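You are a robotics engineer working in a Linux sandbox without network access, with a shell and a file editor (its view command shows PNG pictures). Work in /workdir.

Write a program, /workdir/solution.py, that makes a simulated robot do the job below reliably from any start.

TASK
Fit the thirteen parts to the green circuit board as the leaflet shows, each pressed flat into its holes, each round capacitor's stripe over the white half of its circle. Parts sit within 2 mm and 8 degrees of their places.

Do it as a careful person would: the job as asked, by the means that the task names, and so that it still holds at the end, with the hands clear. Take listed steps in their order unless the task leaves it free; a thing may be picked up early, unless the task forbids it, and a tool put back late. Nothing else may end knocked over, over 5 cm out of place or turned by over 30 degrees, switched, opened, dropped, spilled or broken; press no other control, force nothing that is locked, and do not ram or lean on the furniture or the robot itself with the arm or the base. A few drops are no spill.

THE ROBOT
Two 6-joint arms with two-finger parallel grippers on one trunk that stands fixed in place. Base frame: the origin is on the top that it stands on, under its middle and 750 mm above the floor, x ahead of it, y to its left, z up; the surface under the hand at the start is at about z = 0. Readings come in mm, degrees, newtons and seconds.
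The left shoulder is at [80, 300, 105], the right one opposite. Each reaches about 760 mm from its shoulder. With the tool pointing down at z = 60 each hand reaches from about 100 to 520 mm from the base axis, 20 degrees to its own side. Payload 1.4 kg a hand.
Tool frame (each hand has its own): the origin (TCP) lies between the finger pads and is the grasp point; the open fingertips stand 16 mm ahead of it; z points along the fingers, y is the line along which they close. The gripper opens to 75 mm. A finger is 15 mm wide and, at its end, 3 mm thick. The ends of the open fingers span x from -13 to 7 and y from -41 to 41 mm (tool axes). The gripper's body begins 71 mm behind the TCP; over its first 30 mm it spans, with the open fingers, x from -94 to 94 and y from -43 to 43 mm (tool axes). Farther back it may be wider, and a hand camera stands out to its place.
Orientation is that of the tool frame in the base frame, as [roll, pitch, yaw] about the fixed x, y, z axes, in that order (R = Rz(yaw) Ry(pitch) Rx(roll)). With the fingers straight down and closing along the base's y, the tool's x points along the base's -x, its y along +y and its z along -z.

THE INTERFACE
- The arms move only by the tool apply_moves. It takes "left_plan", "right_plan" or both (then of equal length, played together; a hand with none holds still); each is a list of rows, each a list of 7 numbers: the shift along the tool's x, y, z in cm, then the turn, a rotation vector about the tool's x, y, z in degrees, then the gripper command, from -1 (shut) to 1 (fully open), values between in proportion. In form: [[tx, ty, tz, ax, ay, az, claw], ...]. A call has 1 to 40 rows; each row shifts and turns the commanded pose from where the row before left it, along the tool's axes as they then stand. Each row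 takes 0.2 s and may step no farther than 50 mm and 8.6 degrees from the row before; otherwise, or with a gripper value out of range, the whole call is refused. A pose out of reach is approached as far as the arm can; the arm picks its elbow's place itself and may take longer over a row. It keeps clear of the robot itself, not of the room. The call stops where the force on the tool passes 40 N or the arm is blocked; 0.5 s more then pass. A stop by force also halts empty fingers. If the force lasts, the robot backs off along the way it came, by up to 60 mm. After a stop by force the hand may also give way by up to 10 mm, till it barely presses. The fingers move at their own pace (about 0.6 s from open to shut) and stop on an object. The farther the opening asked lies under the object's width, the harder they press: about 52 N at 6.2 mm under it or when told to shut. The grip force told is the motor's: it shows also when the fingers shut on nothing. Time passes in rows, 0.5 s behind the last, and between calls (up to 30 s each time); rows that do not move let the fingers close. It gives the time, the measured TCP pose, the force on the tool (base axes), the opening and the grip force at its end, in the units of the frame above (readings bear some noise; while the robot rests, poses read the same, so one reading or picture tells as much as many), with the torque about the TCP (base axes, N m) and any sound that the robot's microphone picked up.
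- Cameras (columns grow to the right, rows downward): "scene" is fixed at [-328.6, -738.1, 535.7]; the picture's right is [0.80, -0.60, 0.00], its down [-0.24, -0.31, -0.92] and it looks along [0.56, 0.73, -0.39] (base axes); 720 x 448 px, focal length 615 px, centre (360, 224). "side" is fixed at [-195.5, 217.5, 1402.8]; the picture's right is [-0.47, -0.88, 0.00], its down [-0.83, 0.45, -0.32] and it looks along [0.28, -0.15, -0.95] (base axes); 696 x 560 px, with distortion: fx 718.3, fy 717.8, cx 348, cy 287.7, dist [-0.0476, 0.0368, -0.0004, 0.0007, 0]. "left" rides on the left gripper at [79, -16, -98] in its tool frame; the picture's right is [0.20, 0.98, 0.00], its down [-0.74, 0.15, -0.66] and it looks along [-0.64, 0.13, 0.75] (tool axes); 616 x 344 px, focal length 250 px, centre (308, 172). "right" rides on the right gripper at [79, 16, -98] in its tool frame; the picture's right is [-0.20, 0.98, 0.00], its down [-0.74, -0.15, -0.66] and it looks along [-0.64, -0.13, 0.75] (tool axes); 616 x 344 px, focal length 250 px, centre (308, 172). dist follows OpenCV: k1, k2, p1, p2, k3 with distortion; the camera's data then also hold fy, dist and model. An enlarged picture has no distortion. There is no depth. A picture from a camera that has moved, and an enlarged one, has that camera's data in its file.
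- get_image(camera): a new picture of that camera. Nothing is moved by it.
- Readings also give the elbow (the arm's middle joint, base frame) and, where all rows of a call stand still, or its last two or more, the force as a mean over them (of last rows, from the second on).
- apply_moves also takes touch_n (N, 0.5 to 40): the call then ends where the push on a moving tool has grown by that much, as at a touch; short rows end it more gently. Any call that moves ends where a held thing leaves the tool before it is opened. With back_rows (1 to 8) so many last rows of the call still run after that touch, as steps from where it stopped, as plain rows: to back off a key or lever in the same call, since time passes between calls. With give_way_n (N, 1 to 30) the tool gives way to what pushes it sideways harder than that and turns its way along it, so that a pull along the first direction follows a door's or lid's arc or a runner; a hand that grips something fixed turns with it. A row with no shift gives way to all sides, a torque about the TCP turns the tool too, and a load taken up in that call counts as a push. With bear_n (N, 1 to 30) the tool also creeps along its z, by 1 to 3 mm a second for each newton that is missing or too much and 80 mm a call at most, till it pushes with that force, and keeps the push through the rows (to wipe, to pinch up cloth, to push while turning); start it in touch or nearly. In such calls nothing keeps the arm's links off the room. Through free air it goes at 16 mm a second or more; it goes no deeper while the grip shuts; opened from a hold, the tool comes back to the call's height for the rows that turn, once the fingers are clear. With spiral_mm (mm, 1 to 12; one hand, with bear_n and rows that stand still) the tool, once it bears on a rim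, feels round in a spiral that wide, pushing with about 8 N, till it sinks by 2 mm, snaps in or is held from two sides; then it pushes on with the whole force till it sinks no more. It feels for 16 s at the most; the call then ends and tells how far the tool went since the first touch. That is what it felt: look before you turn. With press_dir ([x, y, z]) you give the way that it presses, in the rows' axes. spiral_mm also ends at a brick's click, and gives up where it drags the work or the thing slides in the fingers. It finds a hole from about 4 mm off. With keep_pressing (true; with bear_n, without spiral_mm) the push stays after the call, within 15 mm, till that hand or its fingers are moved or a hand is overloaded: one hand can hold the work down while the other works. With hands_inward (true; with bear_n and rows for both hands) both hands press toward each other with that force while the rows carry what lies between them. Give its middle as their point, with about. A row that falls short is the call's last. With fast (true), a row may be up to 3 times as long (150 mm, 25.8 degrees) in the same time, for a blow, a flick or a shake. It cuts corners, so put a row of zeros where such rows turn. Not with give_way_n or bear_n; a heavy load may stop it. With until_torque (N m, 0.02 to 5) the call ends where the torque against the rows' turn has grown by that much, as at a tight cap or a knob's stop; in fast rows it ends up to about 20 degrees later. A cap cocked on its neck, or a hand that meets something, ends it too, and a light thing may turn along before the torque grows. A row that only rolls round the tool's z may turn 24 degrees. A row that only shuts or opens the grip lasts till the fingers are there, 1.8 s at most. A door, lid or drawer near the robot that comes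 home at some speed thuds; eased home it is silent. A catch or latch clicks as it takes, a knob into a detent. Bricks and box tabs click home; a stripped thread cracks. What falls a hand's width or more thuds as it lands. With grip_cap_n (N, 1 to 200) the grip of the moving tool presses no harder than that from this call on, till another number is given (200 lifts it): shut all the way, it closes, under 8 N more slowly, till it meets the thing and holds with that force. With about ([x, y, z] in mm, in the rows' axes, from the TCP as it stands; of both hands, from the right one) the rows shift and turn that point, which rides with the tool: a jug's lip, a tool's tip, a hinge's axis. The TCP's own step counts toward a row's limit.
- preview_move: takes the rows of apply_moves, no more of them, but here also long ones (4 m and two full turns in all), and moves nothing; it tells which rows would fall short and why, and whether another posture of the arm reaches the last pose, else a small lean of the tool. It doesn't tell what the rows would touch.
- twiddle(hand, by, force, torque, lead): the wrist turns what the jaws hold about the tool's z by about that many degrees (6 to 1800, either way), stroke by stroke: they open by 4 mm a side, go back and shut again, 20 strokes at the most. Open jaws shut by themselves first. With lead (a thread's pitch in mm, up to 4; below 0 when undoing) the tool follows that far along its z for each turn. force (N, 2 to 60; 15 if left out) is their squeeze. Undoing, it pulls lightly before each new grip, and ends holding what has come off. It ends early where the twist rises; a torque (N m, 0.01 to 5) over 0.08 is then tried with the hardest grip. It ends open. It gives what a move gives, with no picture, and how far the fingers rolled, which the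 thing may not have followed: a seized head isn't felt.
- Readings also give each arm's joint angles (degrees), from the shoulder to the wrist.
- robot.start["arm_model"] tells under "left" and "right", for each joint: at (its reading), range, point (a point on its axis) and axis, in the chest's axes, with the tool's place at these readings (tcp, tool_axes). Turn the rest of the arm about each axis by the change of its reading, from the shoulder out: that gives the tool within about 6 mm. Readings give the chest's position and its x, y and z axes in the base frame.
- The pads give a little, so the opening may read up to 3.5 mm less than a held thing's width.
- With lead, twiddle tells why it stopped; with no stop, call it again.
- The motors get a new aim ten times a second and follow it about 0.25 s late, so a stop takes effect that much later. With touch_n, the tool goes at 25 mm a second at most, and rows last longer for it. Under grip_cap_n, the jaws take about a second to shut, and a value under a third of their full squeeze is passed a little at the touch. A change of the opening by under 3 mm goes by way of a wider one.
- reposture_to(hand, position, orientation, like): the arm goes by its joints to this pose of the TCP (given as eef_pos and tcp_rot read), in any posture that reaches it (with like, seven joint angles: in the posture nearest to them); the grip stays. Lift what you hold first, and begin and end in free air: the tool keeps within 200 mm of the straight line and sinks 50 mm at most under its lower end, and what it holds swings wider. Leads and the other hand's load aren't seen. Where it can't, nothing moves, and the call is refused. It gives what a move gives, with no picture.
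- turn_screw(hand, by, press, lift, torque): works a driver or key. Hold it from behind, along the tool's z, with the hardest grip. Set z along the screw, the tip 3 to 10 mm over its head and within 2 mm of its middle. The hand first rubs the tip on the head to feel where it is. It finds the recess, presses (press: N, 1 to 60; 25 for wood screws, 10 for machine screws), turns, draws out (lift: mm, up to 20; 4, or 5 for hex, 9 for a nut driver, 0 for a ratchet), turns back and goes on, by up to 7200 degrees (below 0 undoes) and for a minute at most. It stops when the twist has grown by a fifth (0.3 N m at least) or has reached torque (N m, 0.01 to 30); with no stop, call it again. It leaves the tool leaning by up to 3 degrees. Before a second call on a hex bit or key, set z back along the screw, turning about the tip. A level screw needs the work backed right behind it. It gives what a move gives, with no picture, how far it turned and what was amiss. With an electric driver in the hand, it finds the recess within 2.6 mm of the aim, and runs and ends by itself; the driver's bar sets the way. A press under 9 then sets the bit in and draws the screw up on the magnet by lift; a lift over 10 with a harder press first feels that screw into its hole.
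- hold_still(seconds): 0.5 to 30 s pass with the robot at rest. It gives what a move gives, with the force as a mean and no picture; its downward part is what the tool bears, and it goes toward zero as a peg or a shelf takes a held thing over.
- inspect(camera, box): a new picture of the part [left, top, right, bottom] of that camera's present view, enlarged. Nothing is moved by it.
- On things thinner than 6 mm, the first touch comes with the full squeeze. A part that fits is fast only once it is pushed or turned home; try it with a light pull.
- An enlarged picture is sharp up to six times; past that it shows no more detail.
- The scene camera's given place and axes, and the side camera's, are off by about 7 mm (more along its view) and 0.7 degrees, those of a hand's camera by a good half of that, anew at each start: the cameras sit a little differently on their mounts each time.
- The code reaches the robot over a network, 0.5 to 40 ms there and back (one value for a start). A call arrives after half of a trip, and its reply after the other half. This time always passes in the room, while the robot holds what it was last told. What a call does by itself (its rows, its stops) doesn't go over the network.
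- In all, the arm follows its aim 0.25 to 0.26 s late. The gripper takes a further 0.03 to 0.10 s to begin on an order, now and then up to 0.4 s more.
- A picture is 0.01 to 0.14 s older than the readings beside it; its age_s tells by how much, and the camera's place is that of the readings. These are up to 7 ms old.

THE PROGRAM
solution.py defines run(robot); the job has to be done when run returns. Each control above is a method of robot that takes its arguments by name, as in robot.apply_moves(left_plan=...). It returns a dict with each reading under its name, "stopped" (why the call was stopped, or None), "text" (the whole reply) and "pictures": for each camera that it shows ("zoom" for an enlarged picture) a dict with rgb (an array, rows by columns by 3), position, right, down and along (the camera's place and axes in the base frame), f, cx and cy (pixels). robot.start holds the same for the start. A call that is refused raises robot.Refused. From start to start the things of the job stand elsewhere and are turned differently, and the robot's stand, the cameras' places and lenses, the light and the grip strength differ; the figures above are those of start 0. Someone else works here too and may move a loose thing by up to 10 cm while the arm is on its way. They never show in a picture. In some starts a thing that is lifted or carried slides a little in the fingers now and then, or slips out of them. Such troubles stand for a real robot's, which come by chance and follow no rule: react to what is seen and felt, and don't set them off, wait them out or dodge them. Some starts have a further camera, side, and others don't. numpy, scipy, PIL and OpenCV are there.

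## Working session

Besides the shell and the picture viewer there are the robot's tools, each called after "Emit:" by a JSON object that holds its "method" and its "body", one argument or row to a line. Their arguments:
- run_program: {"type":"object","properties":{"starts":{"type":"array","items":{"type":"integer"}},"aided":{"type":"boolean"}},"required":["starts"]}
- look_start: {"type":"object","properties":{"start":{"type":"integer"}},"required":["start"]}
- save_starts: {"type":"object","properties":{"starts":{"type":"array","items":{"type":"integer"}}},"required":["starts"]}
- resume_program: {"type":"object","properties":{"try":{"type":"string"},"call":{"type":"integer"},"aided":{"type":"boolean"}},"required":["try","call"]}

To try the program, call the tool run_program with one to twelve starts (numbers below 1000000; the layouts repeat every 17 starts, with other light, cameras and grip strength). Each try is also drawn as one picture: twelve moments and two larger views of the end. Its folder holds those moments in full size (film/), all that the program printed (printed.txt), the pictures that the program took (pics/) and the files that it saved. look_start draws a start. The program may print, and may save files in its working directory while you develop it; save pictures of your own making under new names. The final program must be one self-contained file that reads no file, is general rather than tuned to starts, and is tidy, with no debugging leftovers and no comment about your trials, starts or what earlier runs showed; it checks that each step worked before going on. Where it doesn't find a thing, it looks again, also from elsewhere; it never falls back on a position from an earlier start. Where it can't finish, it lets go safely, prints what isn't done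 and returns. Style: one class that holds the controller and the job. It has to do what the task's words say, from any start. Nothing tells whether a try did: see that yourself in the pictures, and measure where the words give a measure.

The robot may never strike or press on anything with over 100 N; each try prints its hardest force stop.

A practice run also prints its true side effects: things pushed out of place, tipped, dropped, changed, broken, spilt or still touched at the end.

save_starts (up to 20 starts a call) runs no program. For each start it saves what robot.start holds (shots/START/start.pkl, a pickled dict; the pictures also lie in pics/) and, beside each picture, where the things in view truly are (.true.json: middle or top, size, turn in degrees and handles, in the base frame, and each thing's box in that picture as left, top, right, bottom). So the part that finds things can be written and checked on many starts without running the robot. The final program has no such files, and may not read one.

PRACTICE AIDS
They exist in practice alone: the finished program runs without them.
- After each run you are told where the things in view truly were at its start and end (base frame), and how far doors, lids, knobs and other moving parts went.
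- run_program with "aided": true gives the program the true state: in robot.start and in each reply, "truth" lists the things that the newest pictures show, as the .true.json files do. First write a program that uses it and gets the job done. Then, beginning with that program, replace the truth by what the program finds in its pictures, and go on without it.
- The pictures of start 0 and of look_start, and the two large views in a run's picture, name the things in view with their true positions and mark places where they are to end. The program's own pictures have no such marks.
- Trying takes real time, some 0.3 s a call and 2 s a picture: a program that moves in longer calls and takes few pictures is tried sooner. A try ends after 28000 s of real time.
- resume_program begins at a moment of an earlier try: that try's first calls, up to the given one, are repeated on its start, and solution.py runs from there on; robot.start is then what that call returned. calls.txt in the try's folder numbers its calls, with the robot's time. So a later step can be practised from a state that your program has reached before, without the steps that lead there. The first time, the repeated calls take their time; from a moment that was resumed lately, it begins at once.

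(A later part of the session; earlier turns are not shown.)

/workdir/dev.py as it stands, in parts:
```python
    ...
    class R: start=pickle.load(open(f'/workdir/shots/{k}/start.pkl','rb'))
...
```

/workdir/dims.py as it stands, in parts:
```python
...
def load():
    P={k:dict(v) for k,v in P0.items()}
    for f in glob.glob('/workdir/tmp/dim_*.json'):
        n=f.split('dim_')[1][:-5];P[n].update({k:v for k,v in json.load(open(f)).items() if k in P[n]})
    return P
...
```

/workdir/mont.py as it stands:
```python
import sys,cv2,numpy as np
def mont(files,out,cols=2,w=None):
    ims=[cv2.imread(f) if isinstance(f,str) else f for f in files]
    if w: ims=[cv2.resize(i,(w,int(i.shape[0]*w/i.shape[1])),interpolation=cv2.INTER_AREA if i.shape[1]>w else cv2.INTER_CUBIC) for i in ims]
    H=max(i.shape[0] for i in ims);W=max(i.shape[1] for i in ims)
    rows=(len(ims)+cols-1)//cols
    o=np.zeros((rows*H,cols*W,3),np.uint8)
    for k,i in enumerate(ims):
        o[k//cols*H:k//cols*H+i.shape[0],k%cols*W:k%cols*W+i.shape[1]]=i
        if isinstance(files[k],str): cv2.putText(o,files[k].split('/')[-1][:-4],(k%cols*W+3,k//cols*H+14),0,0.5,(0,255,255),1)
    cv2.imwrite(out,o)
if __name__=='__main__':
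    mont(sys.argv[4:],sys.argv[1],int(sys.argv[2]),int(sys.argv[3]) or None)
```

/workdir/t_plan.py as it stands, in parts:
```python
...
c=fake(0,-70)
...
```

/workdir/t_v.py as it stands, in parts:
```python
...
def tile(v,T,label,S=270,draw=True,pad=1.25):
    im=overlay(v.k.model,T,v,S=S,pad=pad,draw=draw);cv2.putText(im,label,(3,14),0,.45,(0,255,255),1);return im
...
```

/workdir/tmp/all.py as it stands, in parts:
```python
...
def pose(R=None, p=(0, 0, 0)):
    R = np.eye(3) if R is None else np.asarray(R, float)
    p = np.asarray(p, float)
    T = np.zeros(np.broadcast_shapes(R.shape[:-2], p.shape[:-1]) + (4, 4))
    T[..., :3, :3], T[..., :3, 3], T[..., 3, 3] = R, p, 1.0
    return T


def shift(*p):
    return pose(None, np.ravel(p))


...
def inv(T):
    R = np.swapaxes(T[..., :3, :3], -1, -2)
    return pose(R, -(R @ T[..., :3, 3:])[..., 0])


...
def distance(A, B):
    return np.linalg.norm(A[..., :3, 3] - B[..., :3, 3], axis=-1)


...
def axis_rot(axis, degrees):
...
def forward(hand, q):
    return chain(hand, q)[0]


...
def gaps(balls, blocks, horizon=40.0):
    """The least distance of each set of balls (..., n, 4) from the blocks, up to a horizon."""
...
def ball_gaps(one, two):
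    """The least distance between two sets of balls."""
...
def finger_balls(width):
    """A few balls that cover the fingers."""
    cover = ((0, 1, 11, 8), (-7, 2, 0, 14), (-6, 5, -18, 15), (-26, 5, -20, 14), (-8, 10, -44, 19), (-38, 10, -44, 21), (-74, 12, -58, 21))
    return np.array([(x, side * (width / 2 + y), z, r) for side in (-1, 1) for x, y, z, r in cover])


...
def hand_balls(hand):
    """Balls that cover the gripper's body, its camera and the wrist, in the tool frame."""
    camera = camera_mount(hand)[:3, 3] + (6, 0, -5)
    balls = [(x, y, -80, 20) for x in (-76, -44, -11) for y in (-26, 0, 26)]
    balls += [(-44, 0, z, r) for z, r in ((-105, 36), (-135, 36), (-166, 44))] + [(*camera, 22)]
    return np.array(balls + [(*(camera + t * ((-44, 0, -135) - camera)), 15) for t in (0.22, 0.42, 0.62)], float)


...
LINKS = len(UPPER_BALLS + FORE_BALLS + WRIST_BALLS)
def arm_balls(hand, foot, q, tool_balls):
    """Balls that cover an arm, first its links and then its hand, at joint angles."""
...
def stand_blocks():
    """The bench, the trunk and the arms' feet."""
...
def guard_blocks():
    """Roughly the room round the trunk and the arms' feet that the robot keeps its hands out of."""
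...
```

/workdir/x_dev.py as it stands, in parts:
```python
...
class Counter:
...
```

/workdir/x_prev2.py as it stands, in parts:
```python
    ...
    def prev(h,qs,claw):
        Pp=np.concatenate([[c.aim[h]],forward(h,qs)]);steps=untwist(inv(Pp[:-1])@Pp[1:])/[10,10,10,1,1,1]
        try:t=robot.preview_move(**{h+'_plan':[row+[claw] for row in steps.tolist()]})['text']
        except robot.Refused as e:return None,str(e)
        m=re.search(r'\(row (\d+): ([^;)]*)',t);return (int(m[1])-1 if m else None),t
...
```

Emit:
{"method": "run_program", "body": {
  "starts": [0,1,2,3,4,5],
  "aided": true
}}

```text
start 0: the program ran to its end; ended at 50 s after 957 calls; force stops 0; side effects: none; picture: runs/026_start0/film.png
truly, at the start (base frame, mm): black mains inlet middle [102.0, 91.0, 8.0], turned -80.0 degrees; yellow film capacitor middle [99.0, 155.0, 5.0], turned -158.0 degrees; blue varistor middle [369.0, -25.0, 4.0], turned -114.0 degrees; mains choke middle [331.0, 337.0, 14.0], turned -103.0 degrees; large black capacitor middle [173.0, 55.0, 18.0], turned -27.0 degrees; silver heat sink middle [112.0, 9.0, 7.0], turned 173.0 degrees; yellow transformer middle [338.0, 73.0, 21.0], turned 179.0 degrees; black heat sink middle [177.0, -85.0, 7.0], turned 135.0 degrees; green terminal block middle [201.0, -139.0, 8.0], turned 62.0 degrees; copper rod coil middle [345.0, -215.0, 7.0], turned -133.0 degrees; small green capacitor middle [374.0, -186.0, 6.0], turned -131.0 degrees; small green capacitor middle [412.0, -289.0, 6.0], turned 53.0 degrees; small green capacitor middle [421.0, -360.0, 6.0], turned 65.0 degrees; small spares box middle [445.0, 299.0, 51.0], turned -91.0 degrees; small spares box middle [448.0, 235.0,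 51.0], turned -90.0 degrees; small spares box middle [451.0, 363.0, 51.0], turned -92.0 degrees
truly, at the end (base frame, mm): black mains inlet middle [102.0, 91.0, 8.0], turned -80.0 degrees; yellow film capacitor middle [99.0, 155.0, 5.0], turned -158.0 degrees; blue varistor middle [369.0, -25.0, 4.0], turned -114.0 degrees; mains choke middle [331.0, 337.0, 14.0], turned -103.0 degrees; large black capacitor middle [173.0, 55.0, 18.0], turned -27.0 degrees; silver heat sink middle [112.0, 9.0, 7.0], turned 173.0 degrees; yellow transformer middle [338.0, 73.0, 21.0], turned 179.0 degrees; black heat sink middle [177.0, -85.0, 7.0], turned 135.0 degrees; green terminal block middle [201.0, -139.0, 8.0], turned 62.0 degrees; copper rod coil middle [345.0, -215.0, 7.0], turned -133.0 degrees; small green capacitor middle [374.0, -186.0, 6.0], turned -131.0 degrees; small green capacitor middle [412.0, -289.0, 6.0], turned 53.0 degrees; small green capacitor middle [421.0, -360.0, 6.0], turned 65.0 degrees; yellow-label adapter lead middle [249.0, -581.0, 4.0]; yellow-label wall adapter middle [346.0, -554.0, 13.0], turned -94.0 degrees; yellow-ring barrel plug middle [352.0, -613.0, 6.0], turned -94.0 degrees

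start 1: the program ran to its end; ended at 38 s after 994 calls; force stops 0; side effects: none; picture: runs/026_start1/film.png
truly, at the start (base frame, mm): black mains inlet middle [130.0, 220.0, 8.0], turned 17.0 degrees; yellow film capacitor middle [289.0, 259.0, 19.0], turned -145.0 degrees; blue varistor middle [118.0, 167.0, 4.0], turned -98.0 degrees; mains choke middle [231.0, 442.0, 14.0], turned 34.0 degrees; large black capacitor middle [334.0, 457.0, 18.0], turned 60.0 degrees; silver heat sink middle [373.0, 77.0, 7.0], turned -52.0 degrees; yellow transformer middle [149.0, 113.0, 17.0], turned -10.0 degrees; black heat sink middle [403.0, -250.0, 7.0], turned -84.0 degrees; green terminal block middle [360.0, -43.0, 6.0], turned 132.0 degrees; copper rod coil middle [145.0, -212.0, 7.0], turned 174.0 degrees; small green capacitor middle [106.0, -6.0, 6.0], turned 156.0 degrees; small green capacitor middle [318.0, -106.0, 6.0], turned 75.0 degrees; small green capacitor middle [157.0, -9.0, 6.0], turned -99.0 degrees; small spares box middle [448.0, 335.0, 51.0], turned -90.0 degrees; small spares box middle [445.0, 335.0, 17.0], turned -92.0 degrees; small spares box middle [445.0, 399.0, 51.0], turned -91.0 degrees
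truly, at the end (base frame, mm): black mains inlet middle [130.0, 220.0, 8.0], turned 17.0 degrees; yellow film capacitor middle [289.0, 259.0, 19.0], turned -145.0 degrees; blue varistor middle [118.0, 167.0, 4.0], turned -98.0 degrees; mains choke middle [231.0, 442.0, 14.0], turned 34.0 degrees; large black capacitor middle [334.0, 457.0, 18.0], turned 60.0 degrees; silver heat sink middle [373.0, 77.0, 7.0], turned -52.0 degrees; yellow transformer middle [149.0, 113.0, 17.0], turned -10.0 degrees; black heat sink middle [403.0, -250.0, 7.0], turned -84.0 degrees; green terminal block middle [360.0, -43.0, 6.0], turned 132.0 degrees; copper rod coil middle [145.0, -212.0, 7.0], turned 174.0 degrees; small green capacitor middle [106.0, -6.0, 6.0], turned 156.0 degrees; small green capacitor middle [318.0, -106.0, 6.0], turned 75.0 degrees; small green capacitor middle [157.0, -9.0, 6.0], turned -99.0 degrees; yellow-label adapter lead middle [249.0, -481.0, 4.0]; red-label wall adapter middle [346.0, -589.0, 13.0], turned -87.0 degrees; yellow-label wall adapter middle [346.0, -454.0, 13.0], turned -94.0 degrees

start 2: the program ran to its end; ended at 34 s after 962 calls; force stops 0; side effects: none; picture: runs/026_start2/film.png
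truly, at the start (base frame, mm): black mains inlet middle [175.0, 190.0, 8.0], turned -130.0 degrees; yellow film capacitor middle [149.0, 37.0, 5.0], turned -178.0 degrees; blue varistor middle [339.0, 540.0, 4.0], turned -155.0 degrees; mains choke middle [241.0, 522.0, 14.0], turned 36.0 degrees; large black capacitor middle [167.0, 263.0, 13.0], turned -2.0 degrees; silver heat sink middle [157.0, 340.0, 7.0], turned -118.0 degrees; yellow transformer middle [70.0, 483.0, 17.0], turned -121.0 degrees; black heat sink middle [342.0, -208.0, 10.0], turned 92.0 degrees; green terminal block middle [355.0, -6.0, 6.0], turned 106.0 degrees; copper rod coil middle [188.0, 45.0, 7.0], turned 98.0 degrees; small green capacitor middle [103.0, -79.0, 6.0], turned -171.0 degrees; small green capacitor middle [146.0, -210.0, 6.0], turned -84.0 degrees; small green capacitor middle [260.0, -274.0, 6.0], turned 175.0 degrees; yellow-label wall adapter middle [346.0, -354.0, 13.0], turned -94.0 degrees; leaflet middle [482.0, 157.0, 133.0], turned -90.0 degrees; yellow-ring barrel plug middle [352.0, -413.0, 6.0], turned -94.0 degrees
truly, at the end (base frame, mm): black mains inlet middle [175.0, 190.0, 8.0], turned -130.0 degrees; yellow film capacitor middle [149.0, 37.0, 5.0], turned -178.0 degrees; blue varistor middle [339.0, 540.0, 4.0], turned -155.0 degrees; mains choke middle [241.0, 522.0, 14.0], turned 36.0 degrees; large black capacitor middle [167.0, 263.0, 13.0], turned -2.0 degrees; silver heat sink middle [157.0, 340.0, 7.0], turned -118.0 degrees; yellow transformer middle [70.0, 483.0, 17.0], turned -121.0 degrees; black heat sink middle [342.0, -208.0, 10.0], turned 92.0 degrees; green terminal block middle [355.0, -6.0, 6.0], turned 106.0 degrees; copper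 rod coil middle [188.0, 45.0, 7.0], turned 98.0 degrees; small green capacitor middle [103.0, -79.0, 6.0], turned -171.0 degrees; small green capacitor middle [146.0, -210.0, 6.0], turned -84.0 degrees; small green capacitor middle [260.0, -274.0, 6.0], turned 175.0 degrees; red-label wall adapter middle [346.0, -489.0, 13.0], turned -87.0 degrees; yellow-label adapter lead middle [249.0, -381.0, 4.0]; yellow-ring barrel plug middle [352.0, -413.0, 6.0], turned -94.0 degrees

start 3: the program ran to its end; ended at 18 s after 953 calls; force stops 0; side effects: none; picture: runs/026_start3/film.png
truly, at the start (base frame, mm): black mains inlet middle [222.0, 277.0, 8.0], turned -111.0 degrees; yellow film capacitor middle [374.0, 252.0, 5.0], turned 157.0 degrees; blue varistor middle [313.0, 417.0, 18.0], turned 91.0 degrees; mains choke middle [279.0, 539.0, 14.0], turned 66.0 degrees; large black capacitor middle [140.0, 141.0, 18.0], turned -15.0 degrees; silver heat sink middle [120.0, 429.0, 7.0], turned -154.0 degrees; yellow transformer middle [269.0, 274.0, 20.0], turned 91.0 degrees; black heat sink middle [249.0, -224.0, 7.0], turned 11.0 degrees; green terminal block middle [322.0, -23.0, 6.0], turned -7.0 degrees; copper rod coil middle [143.0, 48.0, 7.0], turned -126.0 degrees; small green capacitor middle [157.0, -245.0, 6.0], turned 165.0 degrees; small green capacitor middle [142.0, -26.0, 6.0], turned 4.0 degrees; small green capacitor middle [383.0, -237.0, 6.0], turned -77.0 degrees; yellow-label wall adapter middle [346.0, -354.0, 13.0], turned -94.0 degrees; small spares box middle [448.0, 435.0, 51.0], turned -90.0 degrees; yellow-ring barrel plug middle [352.0, -413.0, 6.0], turned -94.0 degrees
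truly, at the end (base frame, mm): black mains inlet middle [222.0, 277.0, 8.0], turned -111.0 degrees; yellow film capacitor middle [374.0, 252.0, 5.0], turned 157.0 degrees; blue varistor middle [313.0, 417.0, 18.0], turned 91.0 degrees; mains choke middle [279.0, 539.0, 14.0], turned 66.0 degrees; large black capacitor middle [140.0, 141.0, 18.0], turned -15.0 degrees; silver heat sink middle [120.0, 429.0, 7.0], turned -154.0 degrees; yellow transformer middle [269.0, 274.0, 20.0], turned 91.0 degrees; black heat sink middle [249.0, -224.0, 7.0], turned 11.0 degrees; green terminal block middle [322.0, -23.0, 6.0], turned -7.0 degrees; copper rod coil middle [143.0, 48.0, 7.0], turned -126.0 degrees; small green capacitor middle [157.0, -245.0, 6.0], turned 165.0 degrees; small green capacitor middle [142.0, -26.0, 6.0], turned 4.0 degrees; small green capacitor middle [383.0, -237.0, 6.0], turned -77.0 degrees; red-label wall adapter middle [346.0, -489.0, 13.0], turned -87.0 degrees; yellow-label adapter lead middle [249.0, -381.0, 4.0]; small spares box middle [445.0, 499.0, 51.0], turned -91.0 degrees

start 4: the program ran to its end; ended at 26 s after 975 calls; force stops 0; side effects: none; picture: runs/026_start4/film.png
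truly, at the start (base frame, mm): black mains inlet middle [82.0, 627.0, 8.0], turned -133.0 degrees; yellow film capacitor middle [320.0, 818.0, 5.0], turned 108.0 degrees; blue varistor middle [145.0, 747.0, 4.0], turned 81.0 degrees; mains choke middle [301.0, 786.0, 12.0], turned 168.0 degrees; large black capacitor middle [87.0, 781.0, 18.0], turned -8.0 degrees; silver heat sink middle [368.0, 567.0, 7.0], turned -48.0 degrees; yellow transformer middle [339.0, 633.0, 27.0], turned 180.0 degrees; black heat sink middle [132.0, 470.0, 7.0], turned 51.0 degrees; green terminal block middle [427.0, 49.0, 6.0], turned 116.0 degrees; copper rod coil middle [185.0, 403.0, 7.0], turned -52.0 degrees; small green capacitor middle [436.0, 191.0, 6.0], turned -18.0 degrees; small green capacitor middle [266.0, 23.0, 6.0], turned 91.0 degrees; small green capacitor middle [216.0, 15.0, 6.0], turned -165.0 degrees; red-label wall adapter middle [346.0, -189.0, 13.0], turned -87.0 degrees; yellow-ring barrel plug middle [352.0, -113.0, 6.0], turned -94.0 degrees; burn-in chart middle [609.0, -180.0, 94.0], turned -90.0 degrees
truly, at the end (base frame, mm): black mains inlet middle [82.0, 627.0, 8.0], turned -133.0 degrees; yellow film capacitor middle [320.0, 818.0, 5.0], turned 108.0 degrees; blue varistor middle [145.0, 747.0, 4.0], turned 81.0 degrees; mains choke middle [301.0, 786.0, 12.0], turned 168.0 degrees; large black capacitor middle [87.0, 781.0, 18.0], turned -8.0 degrees; silver heat sink middle [368.0, 567.0, 7.0], turned -48.0 degrees; yellow transformer middle [339.0, 633.0, 27.0], turned 180.0 degrees; black heat sink middle [132.0, 470.0, 7.0], turned 51.0 degrees; green terminal block middle [427.0, 49.0, 6.0], turned 116.0 degrees; copper rod coil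 middle [185.0, 403.0, 7.0], turned -52.0 degrees; small green capacitor middle [436.0, 191.0, 6.0], turned -18.0 degrees; small green capacitor middle [266.0, 23.0, 6.0], turned 91.0 degrees; small green capacitor middle [216.0, 15.0, 6.0], turned -165.0 degrees; leaflet middle [494.0, 436.0, 133.0], turned -91.0 degrees; small spares box middle [448.0, 735.0, 51.0], turned -90.0 degrees; small spares box middle [445.0, 735.0, 17.0], turned -92.0 degrees

start 5: the program ran to its end; ended at 37 s after 958 calls; force stops 0; side effects: none; picture: runs/026_start5/film.png
truly, at the start (base frame, mm): black mains inlet middle [335.0, 479.0, 20.0], turned -173.0 degrees; yellow film capacitor middle [288.0, 328.0, 5.0], turned 91.0 degrees; blue varistor middle [169.0, 265.0, 4.0], turned 117.0 degrees; mains choke middle [195.0, 210.0, 14.0], turned 109.0 degrees; large black capacitor middle [110.0, 399.0, 18.0], turned 30.0 degrees; silver heat sink middle [196.0, 545.0, 7.0], turned -138.0 degrees; yellow transformer middle [133.0, 198.0, 17.0], turned 174.0 degrees; black heat sink middle [386.0, -147.0, 11.0], turned -139.0 degrees; green terminal block middle [153.0, -158.0, 6.0], turned 71.0 degrees; copper rod coil middle [208.0, -166.0, 7.0], turned -86.0 degrees; small green capacitor middle [261.0, -246.0, 6.0], turned -120.0 degrees; small green capacitor middle [218.0, 38.0, 6.0], turned 137.0 degrees; small green capacitor middle [119.0, 90.0, 6.0], turned 12.0 degrees; yellow-label wall adapter middle [346.0, -304.0, 13.0], turned -94.0 degrees; yellow-ring barrel plug middle [352.0, -363.0, 6.0], turned -94.0 degrees; leaflet middle [506.0, 190.0, 133.0], turned -90.0 degrees
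truly, at the end (base frame, mm): black mains inlet middle [335.0, 479.0, 20.0], turned -173.0 degrees; yellow film capacitor middle [288.0, 328.0, 5.0], turned 91.0 degrees; blue varistor middle [169.0, 265.0, 4.0], turned 117.0 degrees; mains choke middle [195.0, 210.0, 14.0], turned 109.0 degrees; large black capacitor middle [110.0, 399.0, 18.0], turned 30.0 degrees; silver heat sink middle [196.0, 545.0, 7.0], turned -138.0 degrees; yellow transformer middle [133.0, 198.0, 17.0], turned 174.0 degrees; black heat sink middle [386.0, -147.0, 11.0], turned -139.0 degrees; green terminal block middle [153.0, -158.0, 6.0], turned 71.0 degrees; copper rod coil middle [208.0, -166.0, 7.0], turned -86.0 degrees; small green capacitor middle [261.0, -246.0, 6.0], turned -120.0 degrees; small green capacitor middle [218.0, 38.0, 6.0], turned 137.0 degrees; small green capacitor middle [119.0, 90.0, 6.0], turned 12.0 degrees; red-label wall adapter middle [346.0, -439.0, 13.0], turned -87.0 degrees; yellow-label adapter lead middle [249.0, -331.0, 4.0]; small spares box middle [445.0, 549.0, 51.0], turned -91.0 degrees
```

```bash
cd /workdir && cat > t_g1.py <<'E'
from dev import *
import re,collections
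free=[];hit=[];c=collections.Counter()
for st in range(6):
    for h,claw,qs,k,t in pickle.load(open(f'runs/026_start{st}/prev.pkl','rb')):
        m=re.search(r'\(row (\d+): ([^;)]*); short by ([\d.]+) mm and ([\d.]+)',t);c[(k is None,k is not None and k<8,m and m[2])]+=1
        if k is None:
            if 'every row' in t:free+=[(st,h=='left',claw,*q) for q in qs[[10,20,30,35,39]]]
        elif k>=9 and m and 'body' in m[2]:
            hit.append((st,h=='left',claw,*qs[k],*qs[k-1],*qs[4],float(m[3]),float(m[4]),k))
print(c);free=np.array(free);hit=np.array(hit);print(free.shape,hit.shape)
print(np.percentile(hit[:,-3],[5,25,50,75,95]),np.percentile(hit[:,-2],[5,25,50,75,95]),np.bincount(hit[:,-1].astype(int)))
print(np.percentile(distance(forward('left',hit[:,3:9]),forward('left',hit[:,9:15])),[5,50,95]))
pickle.dump((free,hit),open('tmp/body2.pkl','wb'))
E
export OMP_NUM_THREADS=1; python3 t_g1.py
```

```text
Counter({(False, False, "the arm would meet the robot's body"): 1853, (True, False, None): 1272, (False, True, "the arm would meet the robot's body"): 185, (False, False, 'the arm would meet the other arm'): 47, (False, True, 'the arm would meet the other arm'): 15, (False, True, None): 4})
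(6360, 9) (1853, 24)
[3. 3. 3. 3. 4.] [0. 0. 0. 0. 0.] [  0   0   0   0   0   0   0   0   0   0   0   0   0   1   0   0   0   1   0   1   1   3   2   2   9   8  28  51  76 106 142 143 180 199 170 164 173 149 125 119]
[0.19 0.3  0.38]
```

```bash
cd /workdir && cat > t_g2.py <<'E'
from dev import *
free,hit=pickle.load(open('tmp/body2.pkl','rb'))
q1,q0=hit[:,3:9],hit[:,9:15];d=distance(forward('left',q1),forward('left',q0));qb=q1+(q0-q1)*(2.6/d)[:,None]
qf=free[:,3:9];Tb,Tf=forward('left',qb),forward('left',qf)
B=arm_balls('left',np.eye(4),qb,np.r_[finger_balls(37),hand_balls('left')])
G=np.stack([gaps(B[:,3:],[b],200.) for b in guard_blocks()+stand_blocks()[2:3]]+[ball_gaps(B[:,:3],B[:,LINKS:])+10],1)
print(np.bincount(G.argmin(1)));print([np.percentile(G.min(1)[G.argmin(1)==j],[5,25,50,75,95]) for j in range(G.shape[1]) if (G.argmin(1)==j).any()])
# Adam fit
rng=np.random.default_rng(int(sys.argv[1]))
hs=np.r_[finger_balls(37)[[0,2,4,5,6,7,9,11,12,13]],hand_balls('left')[[0,2,6,8,9,10,11,12,14]]].copy();hs[:,3]*=.8
# body: rounded boxes: centre(3), half(3), r ; mirrored in y
bs=np.array([[60,300,20,20,100,10,20],[60,300,60,5,5,60,60],[60,300,130,5,5,5,60],[-13,0,30,10,10,20,50],[0,0,120,3,3,20,40],[-30,0,190,3,3,20,40],[-60,0,260,3,3,20,40],[80,300,105,5,5,5,40.]],float)
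T=np.r_[Tb,Tf];nb=len(Tb);R=T[:,:3,:3].astype(np.float32);t=T[:,:3,3].astype(np.float32)
def ev(hs,bs,k,tau):
    c=np.einsum('nij,kj->nki',R[k],hs[:,:3])+t[k][:,None];sy=np.sign(c[...,1]);c[...,1]=np.abs(c[...,1])
    l=c[:,:,None]-bs[:,:3];o=np.maximum(np.abs(l)-np.abs(bs[:,3:6]),0);n=np.linalg.norm(o,axis=-1)+1e-6;g=n-hs[:,3,None]-bs[:,6]
    m=g.min((1,2));w=np.exp(-(g-m[:,None,None])/tau);w/=w.sum((1,2))[:,None,None];return m,w,o/n[...,None],np.sign(l),sy,g
M=[0,0];V=[0,0]
N=3000
for it in range(N):
    k=np.r_[rng.integers(nb,size=300),nb+rng.integers(len(Tf),size=150)];tau=max(3*(1-it/N*1.3),.3)
    m,w,u,s,sy,g=ev(hs,bs,k,tau);r=np.where(k<nb,m,np.minimum(m,0));dr=np.clip(r/1.5,-1,1)
    W=w*dr[:,None,None];dl=W[...,None]*u*s;dc=dl.sum(2);dc[...,1]*=sy
    gh=np.c_[np.einsum('nij,nki->kj',R[k],dc),-W.sum((0,2))];gb=np.c_[-dl.sum((0,1)),-(W[...,None]*u).sum((0,1))*np.sign(bs[:,3:6]),-W.sum((0,1))]
    for i,(p,gr) in enumerate(((hs,gh),(bs,gb))):
        M[i]=.9*M[i]+.1*gr;V[i]=.99*V[i]+.01*gr**2;p-=.5*(1-it/N*.95)*M[i]/(np.sqrt(V[i]/(1-.99**(it+1)))+.05)
m,w,u,s,sy,g=ev(hs,bs,np.arange(nb),.1)
print('resid',np.percentile(m,[1,5,25,50,75,95,99]));print(np.c_[hs,w.sum((0,2))].round());print(np.c_[bs,w.sum((0,1))].round())
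print('by start',[np.median(m[hit[:,0]==s]).round(1) for s in range(6)],'claw',[np.median(m[hit[:,2]==s]).round(1) for s in(-1,0,1)],'hand',[np.median(m[hit[:,1]==s]).round(1) for s in(0,1)])
print(w.sum(0).round().astype(int))
pickle.dump((hs,bs,qb,m),open('tmp/gfit%s.pkl'%sys.argv[1],'wb'))
E
export OMP_NUM_THREADS=1; time python3 t_g2.py 0
```

```text
[241 474 553 109  39 327 110]
[array([-16.99,  -7.92,  -1.78,   2.7 ,   8.78]), array([-16.78,  -6.14,  -1.22,   3.11,   8.36]), array([-22.12, -11.08,  -0.9 ,   3.95,   9.35]), array([-18.08, -10.26,  -5.85,  -1.57,   5.51]), array([-22.96, -16.42, -11.19,  -3.57,   3.79]), array([-21.05, -15.88,  -8.47,  -0.83,   7.29]), array([-10.51,  -6.1 ,  -1.44,   6.16,  14.95])]
resid [-10.94  -5.83  -1.62   0.3    2.62   9.21  23.25]
[[   4.  -39.    8.    8.  224.]
 [ -19.  -35.  -11.   17.   86.]
 [   5.  -46.  -27.    9.   82.]
 [ -46.  -41.  -55.   27.  115.]
 [ -83.  -53.  -61.   16.  147.]
 [   9.   42.   11.    2.  166.]
 [ -18.   39.    2.    8.   77.]
 [  -4.   44.  -31.   15.   87.]
 [ -40.   40.  -55.   28.   79.]
 [ -86.   55.  -59.   12.   95.]
 [ -68.   -6.  -85.   34.   22.]
 [-124.   71. -155.   -8.   15.]
 [  -1.  -55.  -58.   13.  115.]
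 [   0.   61.  -61.    9.  112.]
 [ -35.    1. -105.   31.    2.]
 [ -10.    0. -175.   15.    5.]
 [ -41.   -8. -192.   27.   18.]
 [  90.  -21. -104.   14.  395.]
 [  18.    1. -116.   15.   11.]]
[[ 60. 299.  44.  18.  89.  -0.  20. 659.]
 [ 56. 302.  88.   5.  14.  24.  44.  87.]
 [ 62. 301. 128.   1.  -0.   3.  50. 238.]
 [ -5.  -2.  32.  11.   8.   0.  43. 190.]
 [ -7.  -7.  80.   2.  -5.  -0.  36. 180.]
 [-37. -15. 143.   2.   1.   5.  40. 130.]
 [-60.  -4. 243. -17.  10.  58.  12.  48.]
 [ 67. 301.  98.   0.   5.   0.  55. 320.]]
by start [np.float64(0.6), np.float64(0.2), np.float64(0.3), np.float64(0.3), np.float64(0.3), np.float64(0.3)] claw [np.float64(0.2), np.float64(0.2), np.float64(0.5)] hand [np.float64(0.2), np.float64(0.5)]
[[136   2   0  62  15   3   0   6]
 [ 58   0   0  16  10   1   0   2]
 [ 42   2   0  14   4   2   1  17]
 [ 35   7   5   4  22   8   3  30]
 [ 31   8   7  15  43  15   3  25]
 [114   1   0  38   4   0   1   7]
 [ 68   2   0   4   2   0   0   1]
 [ 51   7   0   4   4   0   0  21]
 [ 40   5   2   0   2   1   1  28]
 [ 17   7   3   4  16  15   7  27]
 [  0   1   0   3   6  11   1   0]
 [  0   2   1   1   4   2   4   1]
 [ 19   8   8  14  20  11   4  31]
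 [ 27  12   6   1   6   2   0  58]
 [  2   0   0   0   0   0   0   0]
 [  0   0   2   0   0   0   3   0]
 [  0   0   2   3   1   6   6   0]
 [ 18  22 201   7  21  51  12  63]
 [  2   2   0   0   0   2   2   3]]
real	0m20.878s
user	0m19.812s
sys	0m1.049s
```

```bash
cd /workdir && cat > t_g3.py <<'E'
from dev import *
free,hit=pickle.load(open('tmp/body2.pkl','rb'))
q1,q0=hit[:,3:9],hit[:,9:15];d=distance(forward('left',q1),forward('left',q0));qb=q1+(q0-q1)*(2.6/d)[:,None]
q=np.r_[qb,free[:,3:9]];nb=len(qb);T=forward('left',q)
rng=np.random.default_rng(int(sys.argv[1]))
# hand spheres: sym pairs then singles
pairs=np.array([(6,40,9,6),(-18,38,0,10),(-15,38,-15,14),(0,45,-30,12),(-43,40,-50,26),(-85,54,-60,14),(0,57,-60,11),(-80,20,-80,20),(0,20,-80,20),(-44,55,-62,12)],float)
single=np.array([(90,-21,-104,14),(70,-16,-105,16),(30,-5,-115,15),(-44,0,-100,34),(-44,0,-135,34),(-44,0,-170,36)],float)
hs=np.r_[pairs,single];hs+=rng.normal(size=hs.shape)*2;NP=len(pairs)
# body capsules (a,b,r) in world (mirrored y)
bs=np.array([[60,210,44,60,390,44,38],[60,300,40,60,300,100,55],[60,300,110,60,300,130,55],[-5,0,20,-5,0,40,55],[0,0,80,-40,0,160,40],[-40,0,160,-100,0,300,35],[78,215,44,78,385,44,20],[42,215,44,42,385,44,20],
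 [20,0,0,30,0,0,45],[0,20,0,0,-20,0,45],[0,0,40,0,0,260,35]],float);bs+=rng.normal(size=bs.shape)*2
fr=np.array([0]*8+[1,1,2]);F1=pose(axis_rot(2,-q[:,0]),np.tile([60,300,105.],(len(q),1)));F2=F1@shift(20,0,0)@pose(axis_rot(1,q[:,1]))
TT=np.stack([T,inv(F1)@T,inv(F2)@T],1).astype(np.float32)
def full(hs):return np.r_[hs,hs[:NP]*(1,-1,1,1)]
def ev(hs,bs,k,tau):
    H=full(hs).astype(np.float32);bs=bs.astype(np.float32);A=TT[k];c=np.einsum('nfij,kj->nkfi',A[...,:3,:3],H[:,:3])+A[:,None,:,:3,3];sy=np.ones(c.shape[:-1],np.float32);sy[...,0]=np.sign(c[:,:,0,1]);c[...,1]*=sy
    c=c[:,:,fr];ab=bs[:,3:6]-bs[:,:3];l=c-bs[:,:3];t=np.clip((l*ab).sum(-1)/(ab**2).sum(1),0,1);o=l-t[...,None]*ab;n=np.linalg.norm(o,axis=-1)+1e-6;g=n-H[:,3,None]-bs[:,6]
    m=g.min((1,2));w=np.exp(-(g-m[:,None,None])/tau);w/=w.sum((1,2))[:,None,None];return m,w,o/n[...,None],t,sy[:,:,fr],A
M=[0,0];V=[0,0];N=int(sys.argv[2])
for it in range(N):
    k=np.r_[rng.integers(nb,size=250),nb+rng.integers(len(q)-nb,size=80)];tau=max(3*(1-it/N*1.3),.2)
    m,w,u,t,sy,A=ev(hs,bs,k,tau);r=np.where(k<nb,m,np.minimum(m,0));dr=np.clip(r/1.,-1,1)
    W=w*dr[:,None,None];dl=W[...,None]*u;gb=np.c_[-(dl*(1-t)[...,None]).sum((0,1)),-(dl*t[...,None]).sum((0,1)),-W.sum((0,1))];dl[...,1]*=sy
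    gh=np.c_[sum(np.einsum('nij,nki->kj',A[:,f,:3,:3],dl[:,:,fr==f].sum(2)) for f in range(3)),-W.sum((0,2))];gh[:NP]+=gh[len(hs):]*(1,-1,1,1);gh=gh[:len(hs)]
    for i,(p,gr) in enumerate(((hs,gh),(bs,gb))):
        M[i]=.9*M[i]+.1*gr;V[i]=.99*V[i]+.01*gr**2;p-=.6*(1-it/N*.97)*M[i]/(np.sqrt(V[i]/(1-.99**(it+1)))+.05)
m,w,*_=ev(hs,bs,np.arange(nb),.1)
print('resid',np.percentile(m,[1,5,25,50,75,95,99]));print(np.c_[full(hs),w.sum((0,2))].round());print(np.c_[bs,fr,w.sum((0,1))].round())
print([np.abs(m[w.sum(1).argmax(1)==j]).mean().round(1) for j in range(len(bs))])
pickle.dump((hs,bs,qb,m),open('tmp/gfit%s.pkl'%sys.argv[1],'wb'))
E
export OMP_NUM_THREADS=1; (python3 t_g3.py 0 5000 > tmp/g0.txt &  python3 t_g3.py 1 5000 > tmp/g1.txt; wait); paste tmp/g0.txt tmp/g1.txt
```

```text
resid [-5.97 -3.61 -1.04  0.06  1.22  4.47 17.84]	resid [-6.73 -3.47 -1.04  0.07  1.2   4.29 15.81]
[[   4.   39.    9.    1.  160.]	[[   4.   40.   10.    0.  155.]
 [ -10.   39.    8.    1.   70.]	 [ -10.   38.    7.    2.   75.]
 [ -29.   41.  -21.    7.   46.]	 [ -33.   43.  -22.    5.   42.]
 [  -1.   45.  -32.    8.  101.]	 [  -2.   43.  -31.   10.  102.]
 [ -55.   43.  -58.   19.   55.]	 [ -56.   44.  -58.   17.   49.]
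 [ -85.   54.  -60.    8.   77.]	 [ -85.   54.  -59.    7.   76.]
 [   1.   57.  -61.    5.   87.]	 [   1.   57.  -59.    4.   89.]
 [ -75.    9.  -88.   23.   13.]	 [ -79.    8.  -87.   20.   11.]
 [  -2.   22.  -94.    4.    1.]	 [ -15.   28.  -63.   22.   10.]
 [ -25.   52.  -62.    9.   20.]	 [ -28.   50.  -62.   11.   21.]
 [  87.  -18. -111.   11.  353.]	 [  91.  -15. -110.    7.  223.]
 [  82.  -27.  -97.    0.   52.]	 [  86.  -22. -111.    9.  184.]
 [  28.   -3. -120.    8.    9.]	 [  45.  -11. -115.    2.    5.]
 [ -44.    0. -127.   27.    7.]	 [ -44.    0. -128.   26.    7.]
 [ -46.   -7. -194.   19.   16.]	 [ -41.    1. -183.   30.   19.]
 [ -45.   56. -229.   22.   18.]	 [ -60.   67. -229.   13.   17.]
 [   4.  -39.    9.    1.  182.]	 [   4.  -40.   10.    0.  180.]
 [ -10.  -39.    8.    1.   77.]	 [ -10.  -38.    7.    2.   73.]
 [ -29.  -41.  -21.    7.   53.]	 [ -33.  -43.  -22.    5.   53.]
 [  -1.  -45.  -32.    8.  104.]	 [  -2.  -43.  -31.   10.  114.]
 [ -55.  -43.  -58.   19.   82.]	 [ -56.  -44.  -58.   17.   72.]
 [ -85.  -54.  -60.    8.  130.]	 [ -85.  -54.  -59.    7.  129.]
 [   1.  -57.  -61.    5.   91.]	 [   1.  -57.  -59.    4.   88.]
 [ -75.   -9.  -88.   23.   13.]	 [ -79.   -8.  -87.   20.   13.]
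 [  -2.  -22.  -94.    4.    1.]	 [ -15.  -28.  -63.   22.    2.]
 [ -25.  -52.  -62.    9.   36.]]	 [ -28.  -50.  -62.   11.   44.]]
[[ 73. 206.  46.  66. 394.  45.  24.   0. 286.]	[[ 72. 206.  46.  67. 394.  46.  24.   0. 283.]
 [ 44. 317.  77.  76. 305.  91.  48.   0.   9.]	 [ 45. 310.  73.  81. 303.  94.  45.   0.  14.]
 [ 59. 333. 116.  66. 304. 109.  31.   0.   4.]	 [ 65. 330. 109.  62. 300. 119.  35.   0.   6.]
 [ 16.   8.  34.  -0.  23.  27.  40.   0. 195.]	 [ 14.   9.  33. -42.  19.  58.  42.   0. 208.]
 [  8.   5.  85. -56.   1. 148.  27.   0. 178.]	 [  2.   2.  83. -55. -55. 120.  35.   0. 143.]
 [ -5.  -0. 118. -95.  11. 363.  20.   0. 175.]	 [ -7.   0. 116. -93.   6. 352.  23.   0. 198.]
 [ 84. 221.  46.  81. 380.  46.  24.   0. 251.]	 [ 84. 221.  46.  81. 380.  46.  24.   0. 254.]
 [ 35. 206.  42.  46. 390.  46.  24.   0. 140.]	 [ 33. 207.  43.  46. 390.  46.  24.   0. 141.]
 [ 11.  14.   1.  25.  -3.  -7.  47.   1. 180.]	 [ 26.  -2.   3.  27.  -4.  -8.  44.   1. 340.]
 [ 25.  -1.   2.   4. -18.  -6.  45.   1. 186.]	 [ 15.  11.  -0.  -0. -26.  -9.  45.   1.  21.]
 [  0.   4.  34. -51.  -7. 222.  50.   2. 249.]]	 [ -1.   4.  36. -51.  -5. 214.  50.   2. 246.]]
[np.float32(1.8), np.float32(0.7), np.float32(0.5), np.float32(2.3), np.float32(3.1), np.float32(2.8), np.float32(1.7), np.float32(3.5), np.float32(1.2), np.float32(1.1), np.float32(1.4)]	[np.float32(1.8), np.float32(1.2), np.float32(0.5), np.float32(2.9), np.float32(2.1), np.float32(3.0), np.float32(1.7), np.float32(3.1), np.float32(1.1), np.float32(2.0), np.float32(1.2)]
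```

```bash
cd /workdir && python3 - <<'E'
s=open('t_g3.py').read()
a=s.index('pairs=np.array');b=s.index('fr=np.array')
s=s[:a]+'''pairs=np.array([(4,40,10,1),(-10,38,7,2),(-31,42,-21,6),(-1,44,-31,9),(-55,43,-58,18),(-85,54,-60,8),(1,57,-60,5),(-26,51,-62,10)],float)
single=np.array([(88,-18,-110,10),(45,-11,-115,5),(-75,0,-87,24),(-44,0,-128,27),(-44,0,-185,30)],float)
hs=np.r_[pairs,single];NP=len(pairs)
bs=np.array([[84,218,46,84,382,46,24],[36,212,46,36,388,46,24],[60,206,46,60,394,46,24],[60,300,70,60,300,100,45],[14,10,33,-40,20,40,42],[5,0,85,-30,0,120,32],[-7,0,116,-93,0,352,23],
 [26,0,3,26,0,-8,44],[0,0,35,-30,0,218,50]],float)
'''+s[b:].replace('[0]*8+[1,1,2]','[0]*7+[1,2]')
s=s.replace("    for i,(p,gr) in","    gb[:3,[0,3]]=gb[:3,[0,3]].sum(1,keepdims=True);gb[:3,[2,5]]=gb[:3,[2,5]].sum();gb[:3,6]=gb[:3,6].sum();gb[:3,1]-=gb[:3,4];gb[:3,4]=-gb[:3,1];gb[2,[0,3]]=0;gb[3,[0,1,3,4]]=0;gb[5:,[1,4]]=0;gh[-3:,1]=0\n    for i,(p,gr) in")
open('t_g4.py','w').write(s)
E
export OMP_NUM_THREADS=1; (python3 t_g4.py 0 4000 > tmp/g0.txt &  python3 t_g4.py 1 4000 > tmp/g1.txt; wait); paste tmp/g0.txt tmp/g1.txt
```

```text
resid [-5.98 -3.69 -1.33  0.07  1.52  4.9  21.65]	resid [-5.85 -3.7  -1.18  0.15  1.66  5.19 21.89]
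[[   8.   40.   11.   -1.  138.]	[[   7.   40.   11.   -1.  139.]
 [  -9.   38.    6.    4.   81.]	 [  -8.   39.    9.    3.   73.]
 [ -31.   43.  -22.    7.   50.]	 [ -32.   42.  -20.    7.   53.]
 [  -2.   43.  -27.   10.   92.]	 [  -2.   42.  -27.   10.   91.]
 [ -60.   48.  -56.   14.   47.]	 [ -59.   48.  -55.   14.   49.]
 [ -84.   53.  -60.   10.   80.]	 [ -84.   53.  -61.   10.   80.]
 [   2.   58.  -57.    4.   98.]	 [   3.   59.  -57.    4.  102.]
 [ -29.   46.  -62.   17.   32.]	 [ -29.   44.  -61.   19.   31.]
 [  86.  -20. -111.   13.  408.]	 [  85.  -20. -111.   13.  408.]
 [  27.   -3. -115.   10.   10.]	 [  33.   -3. -111.    8.   12.]
 [ -74.    0.  -92.   28.   25.]	 [ -74.    0.  -92.   28.   26.]
 [ -45.    0. -125.   29.    8.]	 [ -45.    0. -125.   28.    8.]
 [ -41.    0. -185.   31.   21.]	 [ -41.    0. -185.   31.   21.]
 [   8.  -40.   11.   -1.  152.]	 [   7.  -40.   11.   -1.  148.]
 [  -9.  -38.    6.    4.   94.]	 [  -8.  -39.    9.    3.   99.]
 [ -31.  -43.  -22.    7.   66.]	 [ -32.  -42.  -20.    7.   56.]
 [  -2.  -43.  -27.   10.  113.]	 [  -2.  -42.  -27.   10.  106.]
 [ -60.  -48.  -56.   14.   67.]	 [ -59.  -48.  -55.   14.   67.]
 [ -84.  -53.  -60.   10.  133.]	 [ -84.  -53.  -61.   10.  130.]
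 [   2.  -58.  -57.    4.   90.]	 [   3.  -59.  -57.    4.   99.]
 [ -29.  -46.  -62.   17.   49.]]	 [ -29.  -44.  -61.   19.   55.]]
[[ 82. 215.  45.  82. 385.  45.  22.   0. 345.]	[[ 83. 214.  46.  83. 386.  46.  22.   0. 348.]
 [ 38. 215.  45.  38. 385.  45.  22.   0.  90.]	 [ 39. 212.  46.  39. 388.  46.  22.   0. 101.]
 [ 60. 204.  45.  60. 396.  45.  22.   0. 234.]	 [ 60. 203.  46.  60. 397.  46.  22.   0. 220.]
 [ 60. 300.  65.  60. 300.  92.  49.   0.   8.]	 [ 60. 300.  67.  60. 300.  90.  50.   0.   8.]
 [ 15.  10.  33. -54.  27.  56.  40.   0. 205.]	 [ 15.  11.  33. -43.  36.  18.  40.   0. 185.]
 [ -1.   0.  80. -39.   0.  71.  36.   0. 151.]	 [ -1.   0.  80. -43.   0.  98.  37.   0. 178.]
 [ -9.   0. 118. -94.   0. 352.  23.   0. 190.]	 [ -9.   0. 119. -94.   0. 352.  23.   0. 182.]
 [ 16.   0.  -3.  16.   0.  -8.  54.   1. 376.]	 [ 16.   0.  -3.  16.   0.  -8.  53.   1. 378.]
 [  1.   0.  33. -46.   0. 204.  49.   2. 253.]]	 [  1.   0.  34. -46.   0. 204.  48.   2. 254.]]
[np.float32(2.2), np.float32(4.0), np.float32(2.2), np.float32(1.3), np.float32(3.2), np.float32(3.0), np.float32(3.0), np.float32(1.5), np.float32(1.6)]	[np.float32(2.2), np.float32(3.5), np.float32(2.3), np.float32(5.2), np.float32(2.7), np.float32(3.7), np.float32(2.9), np.float32(1.5), np.float32(1.6)]
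```

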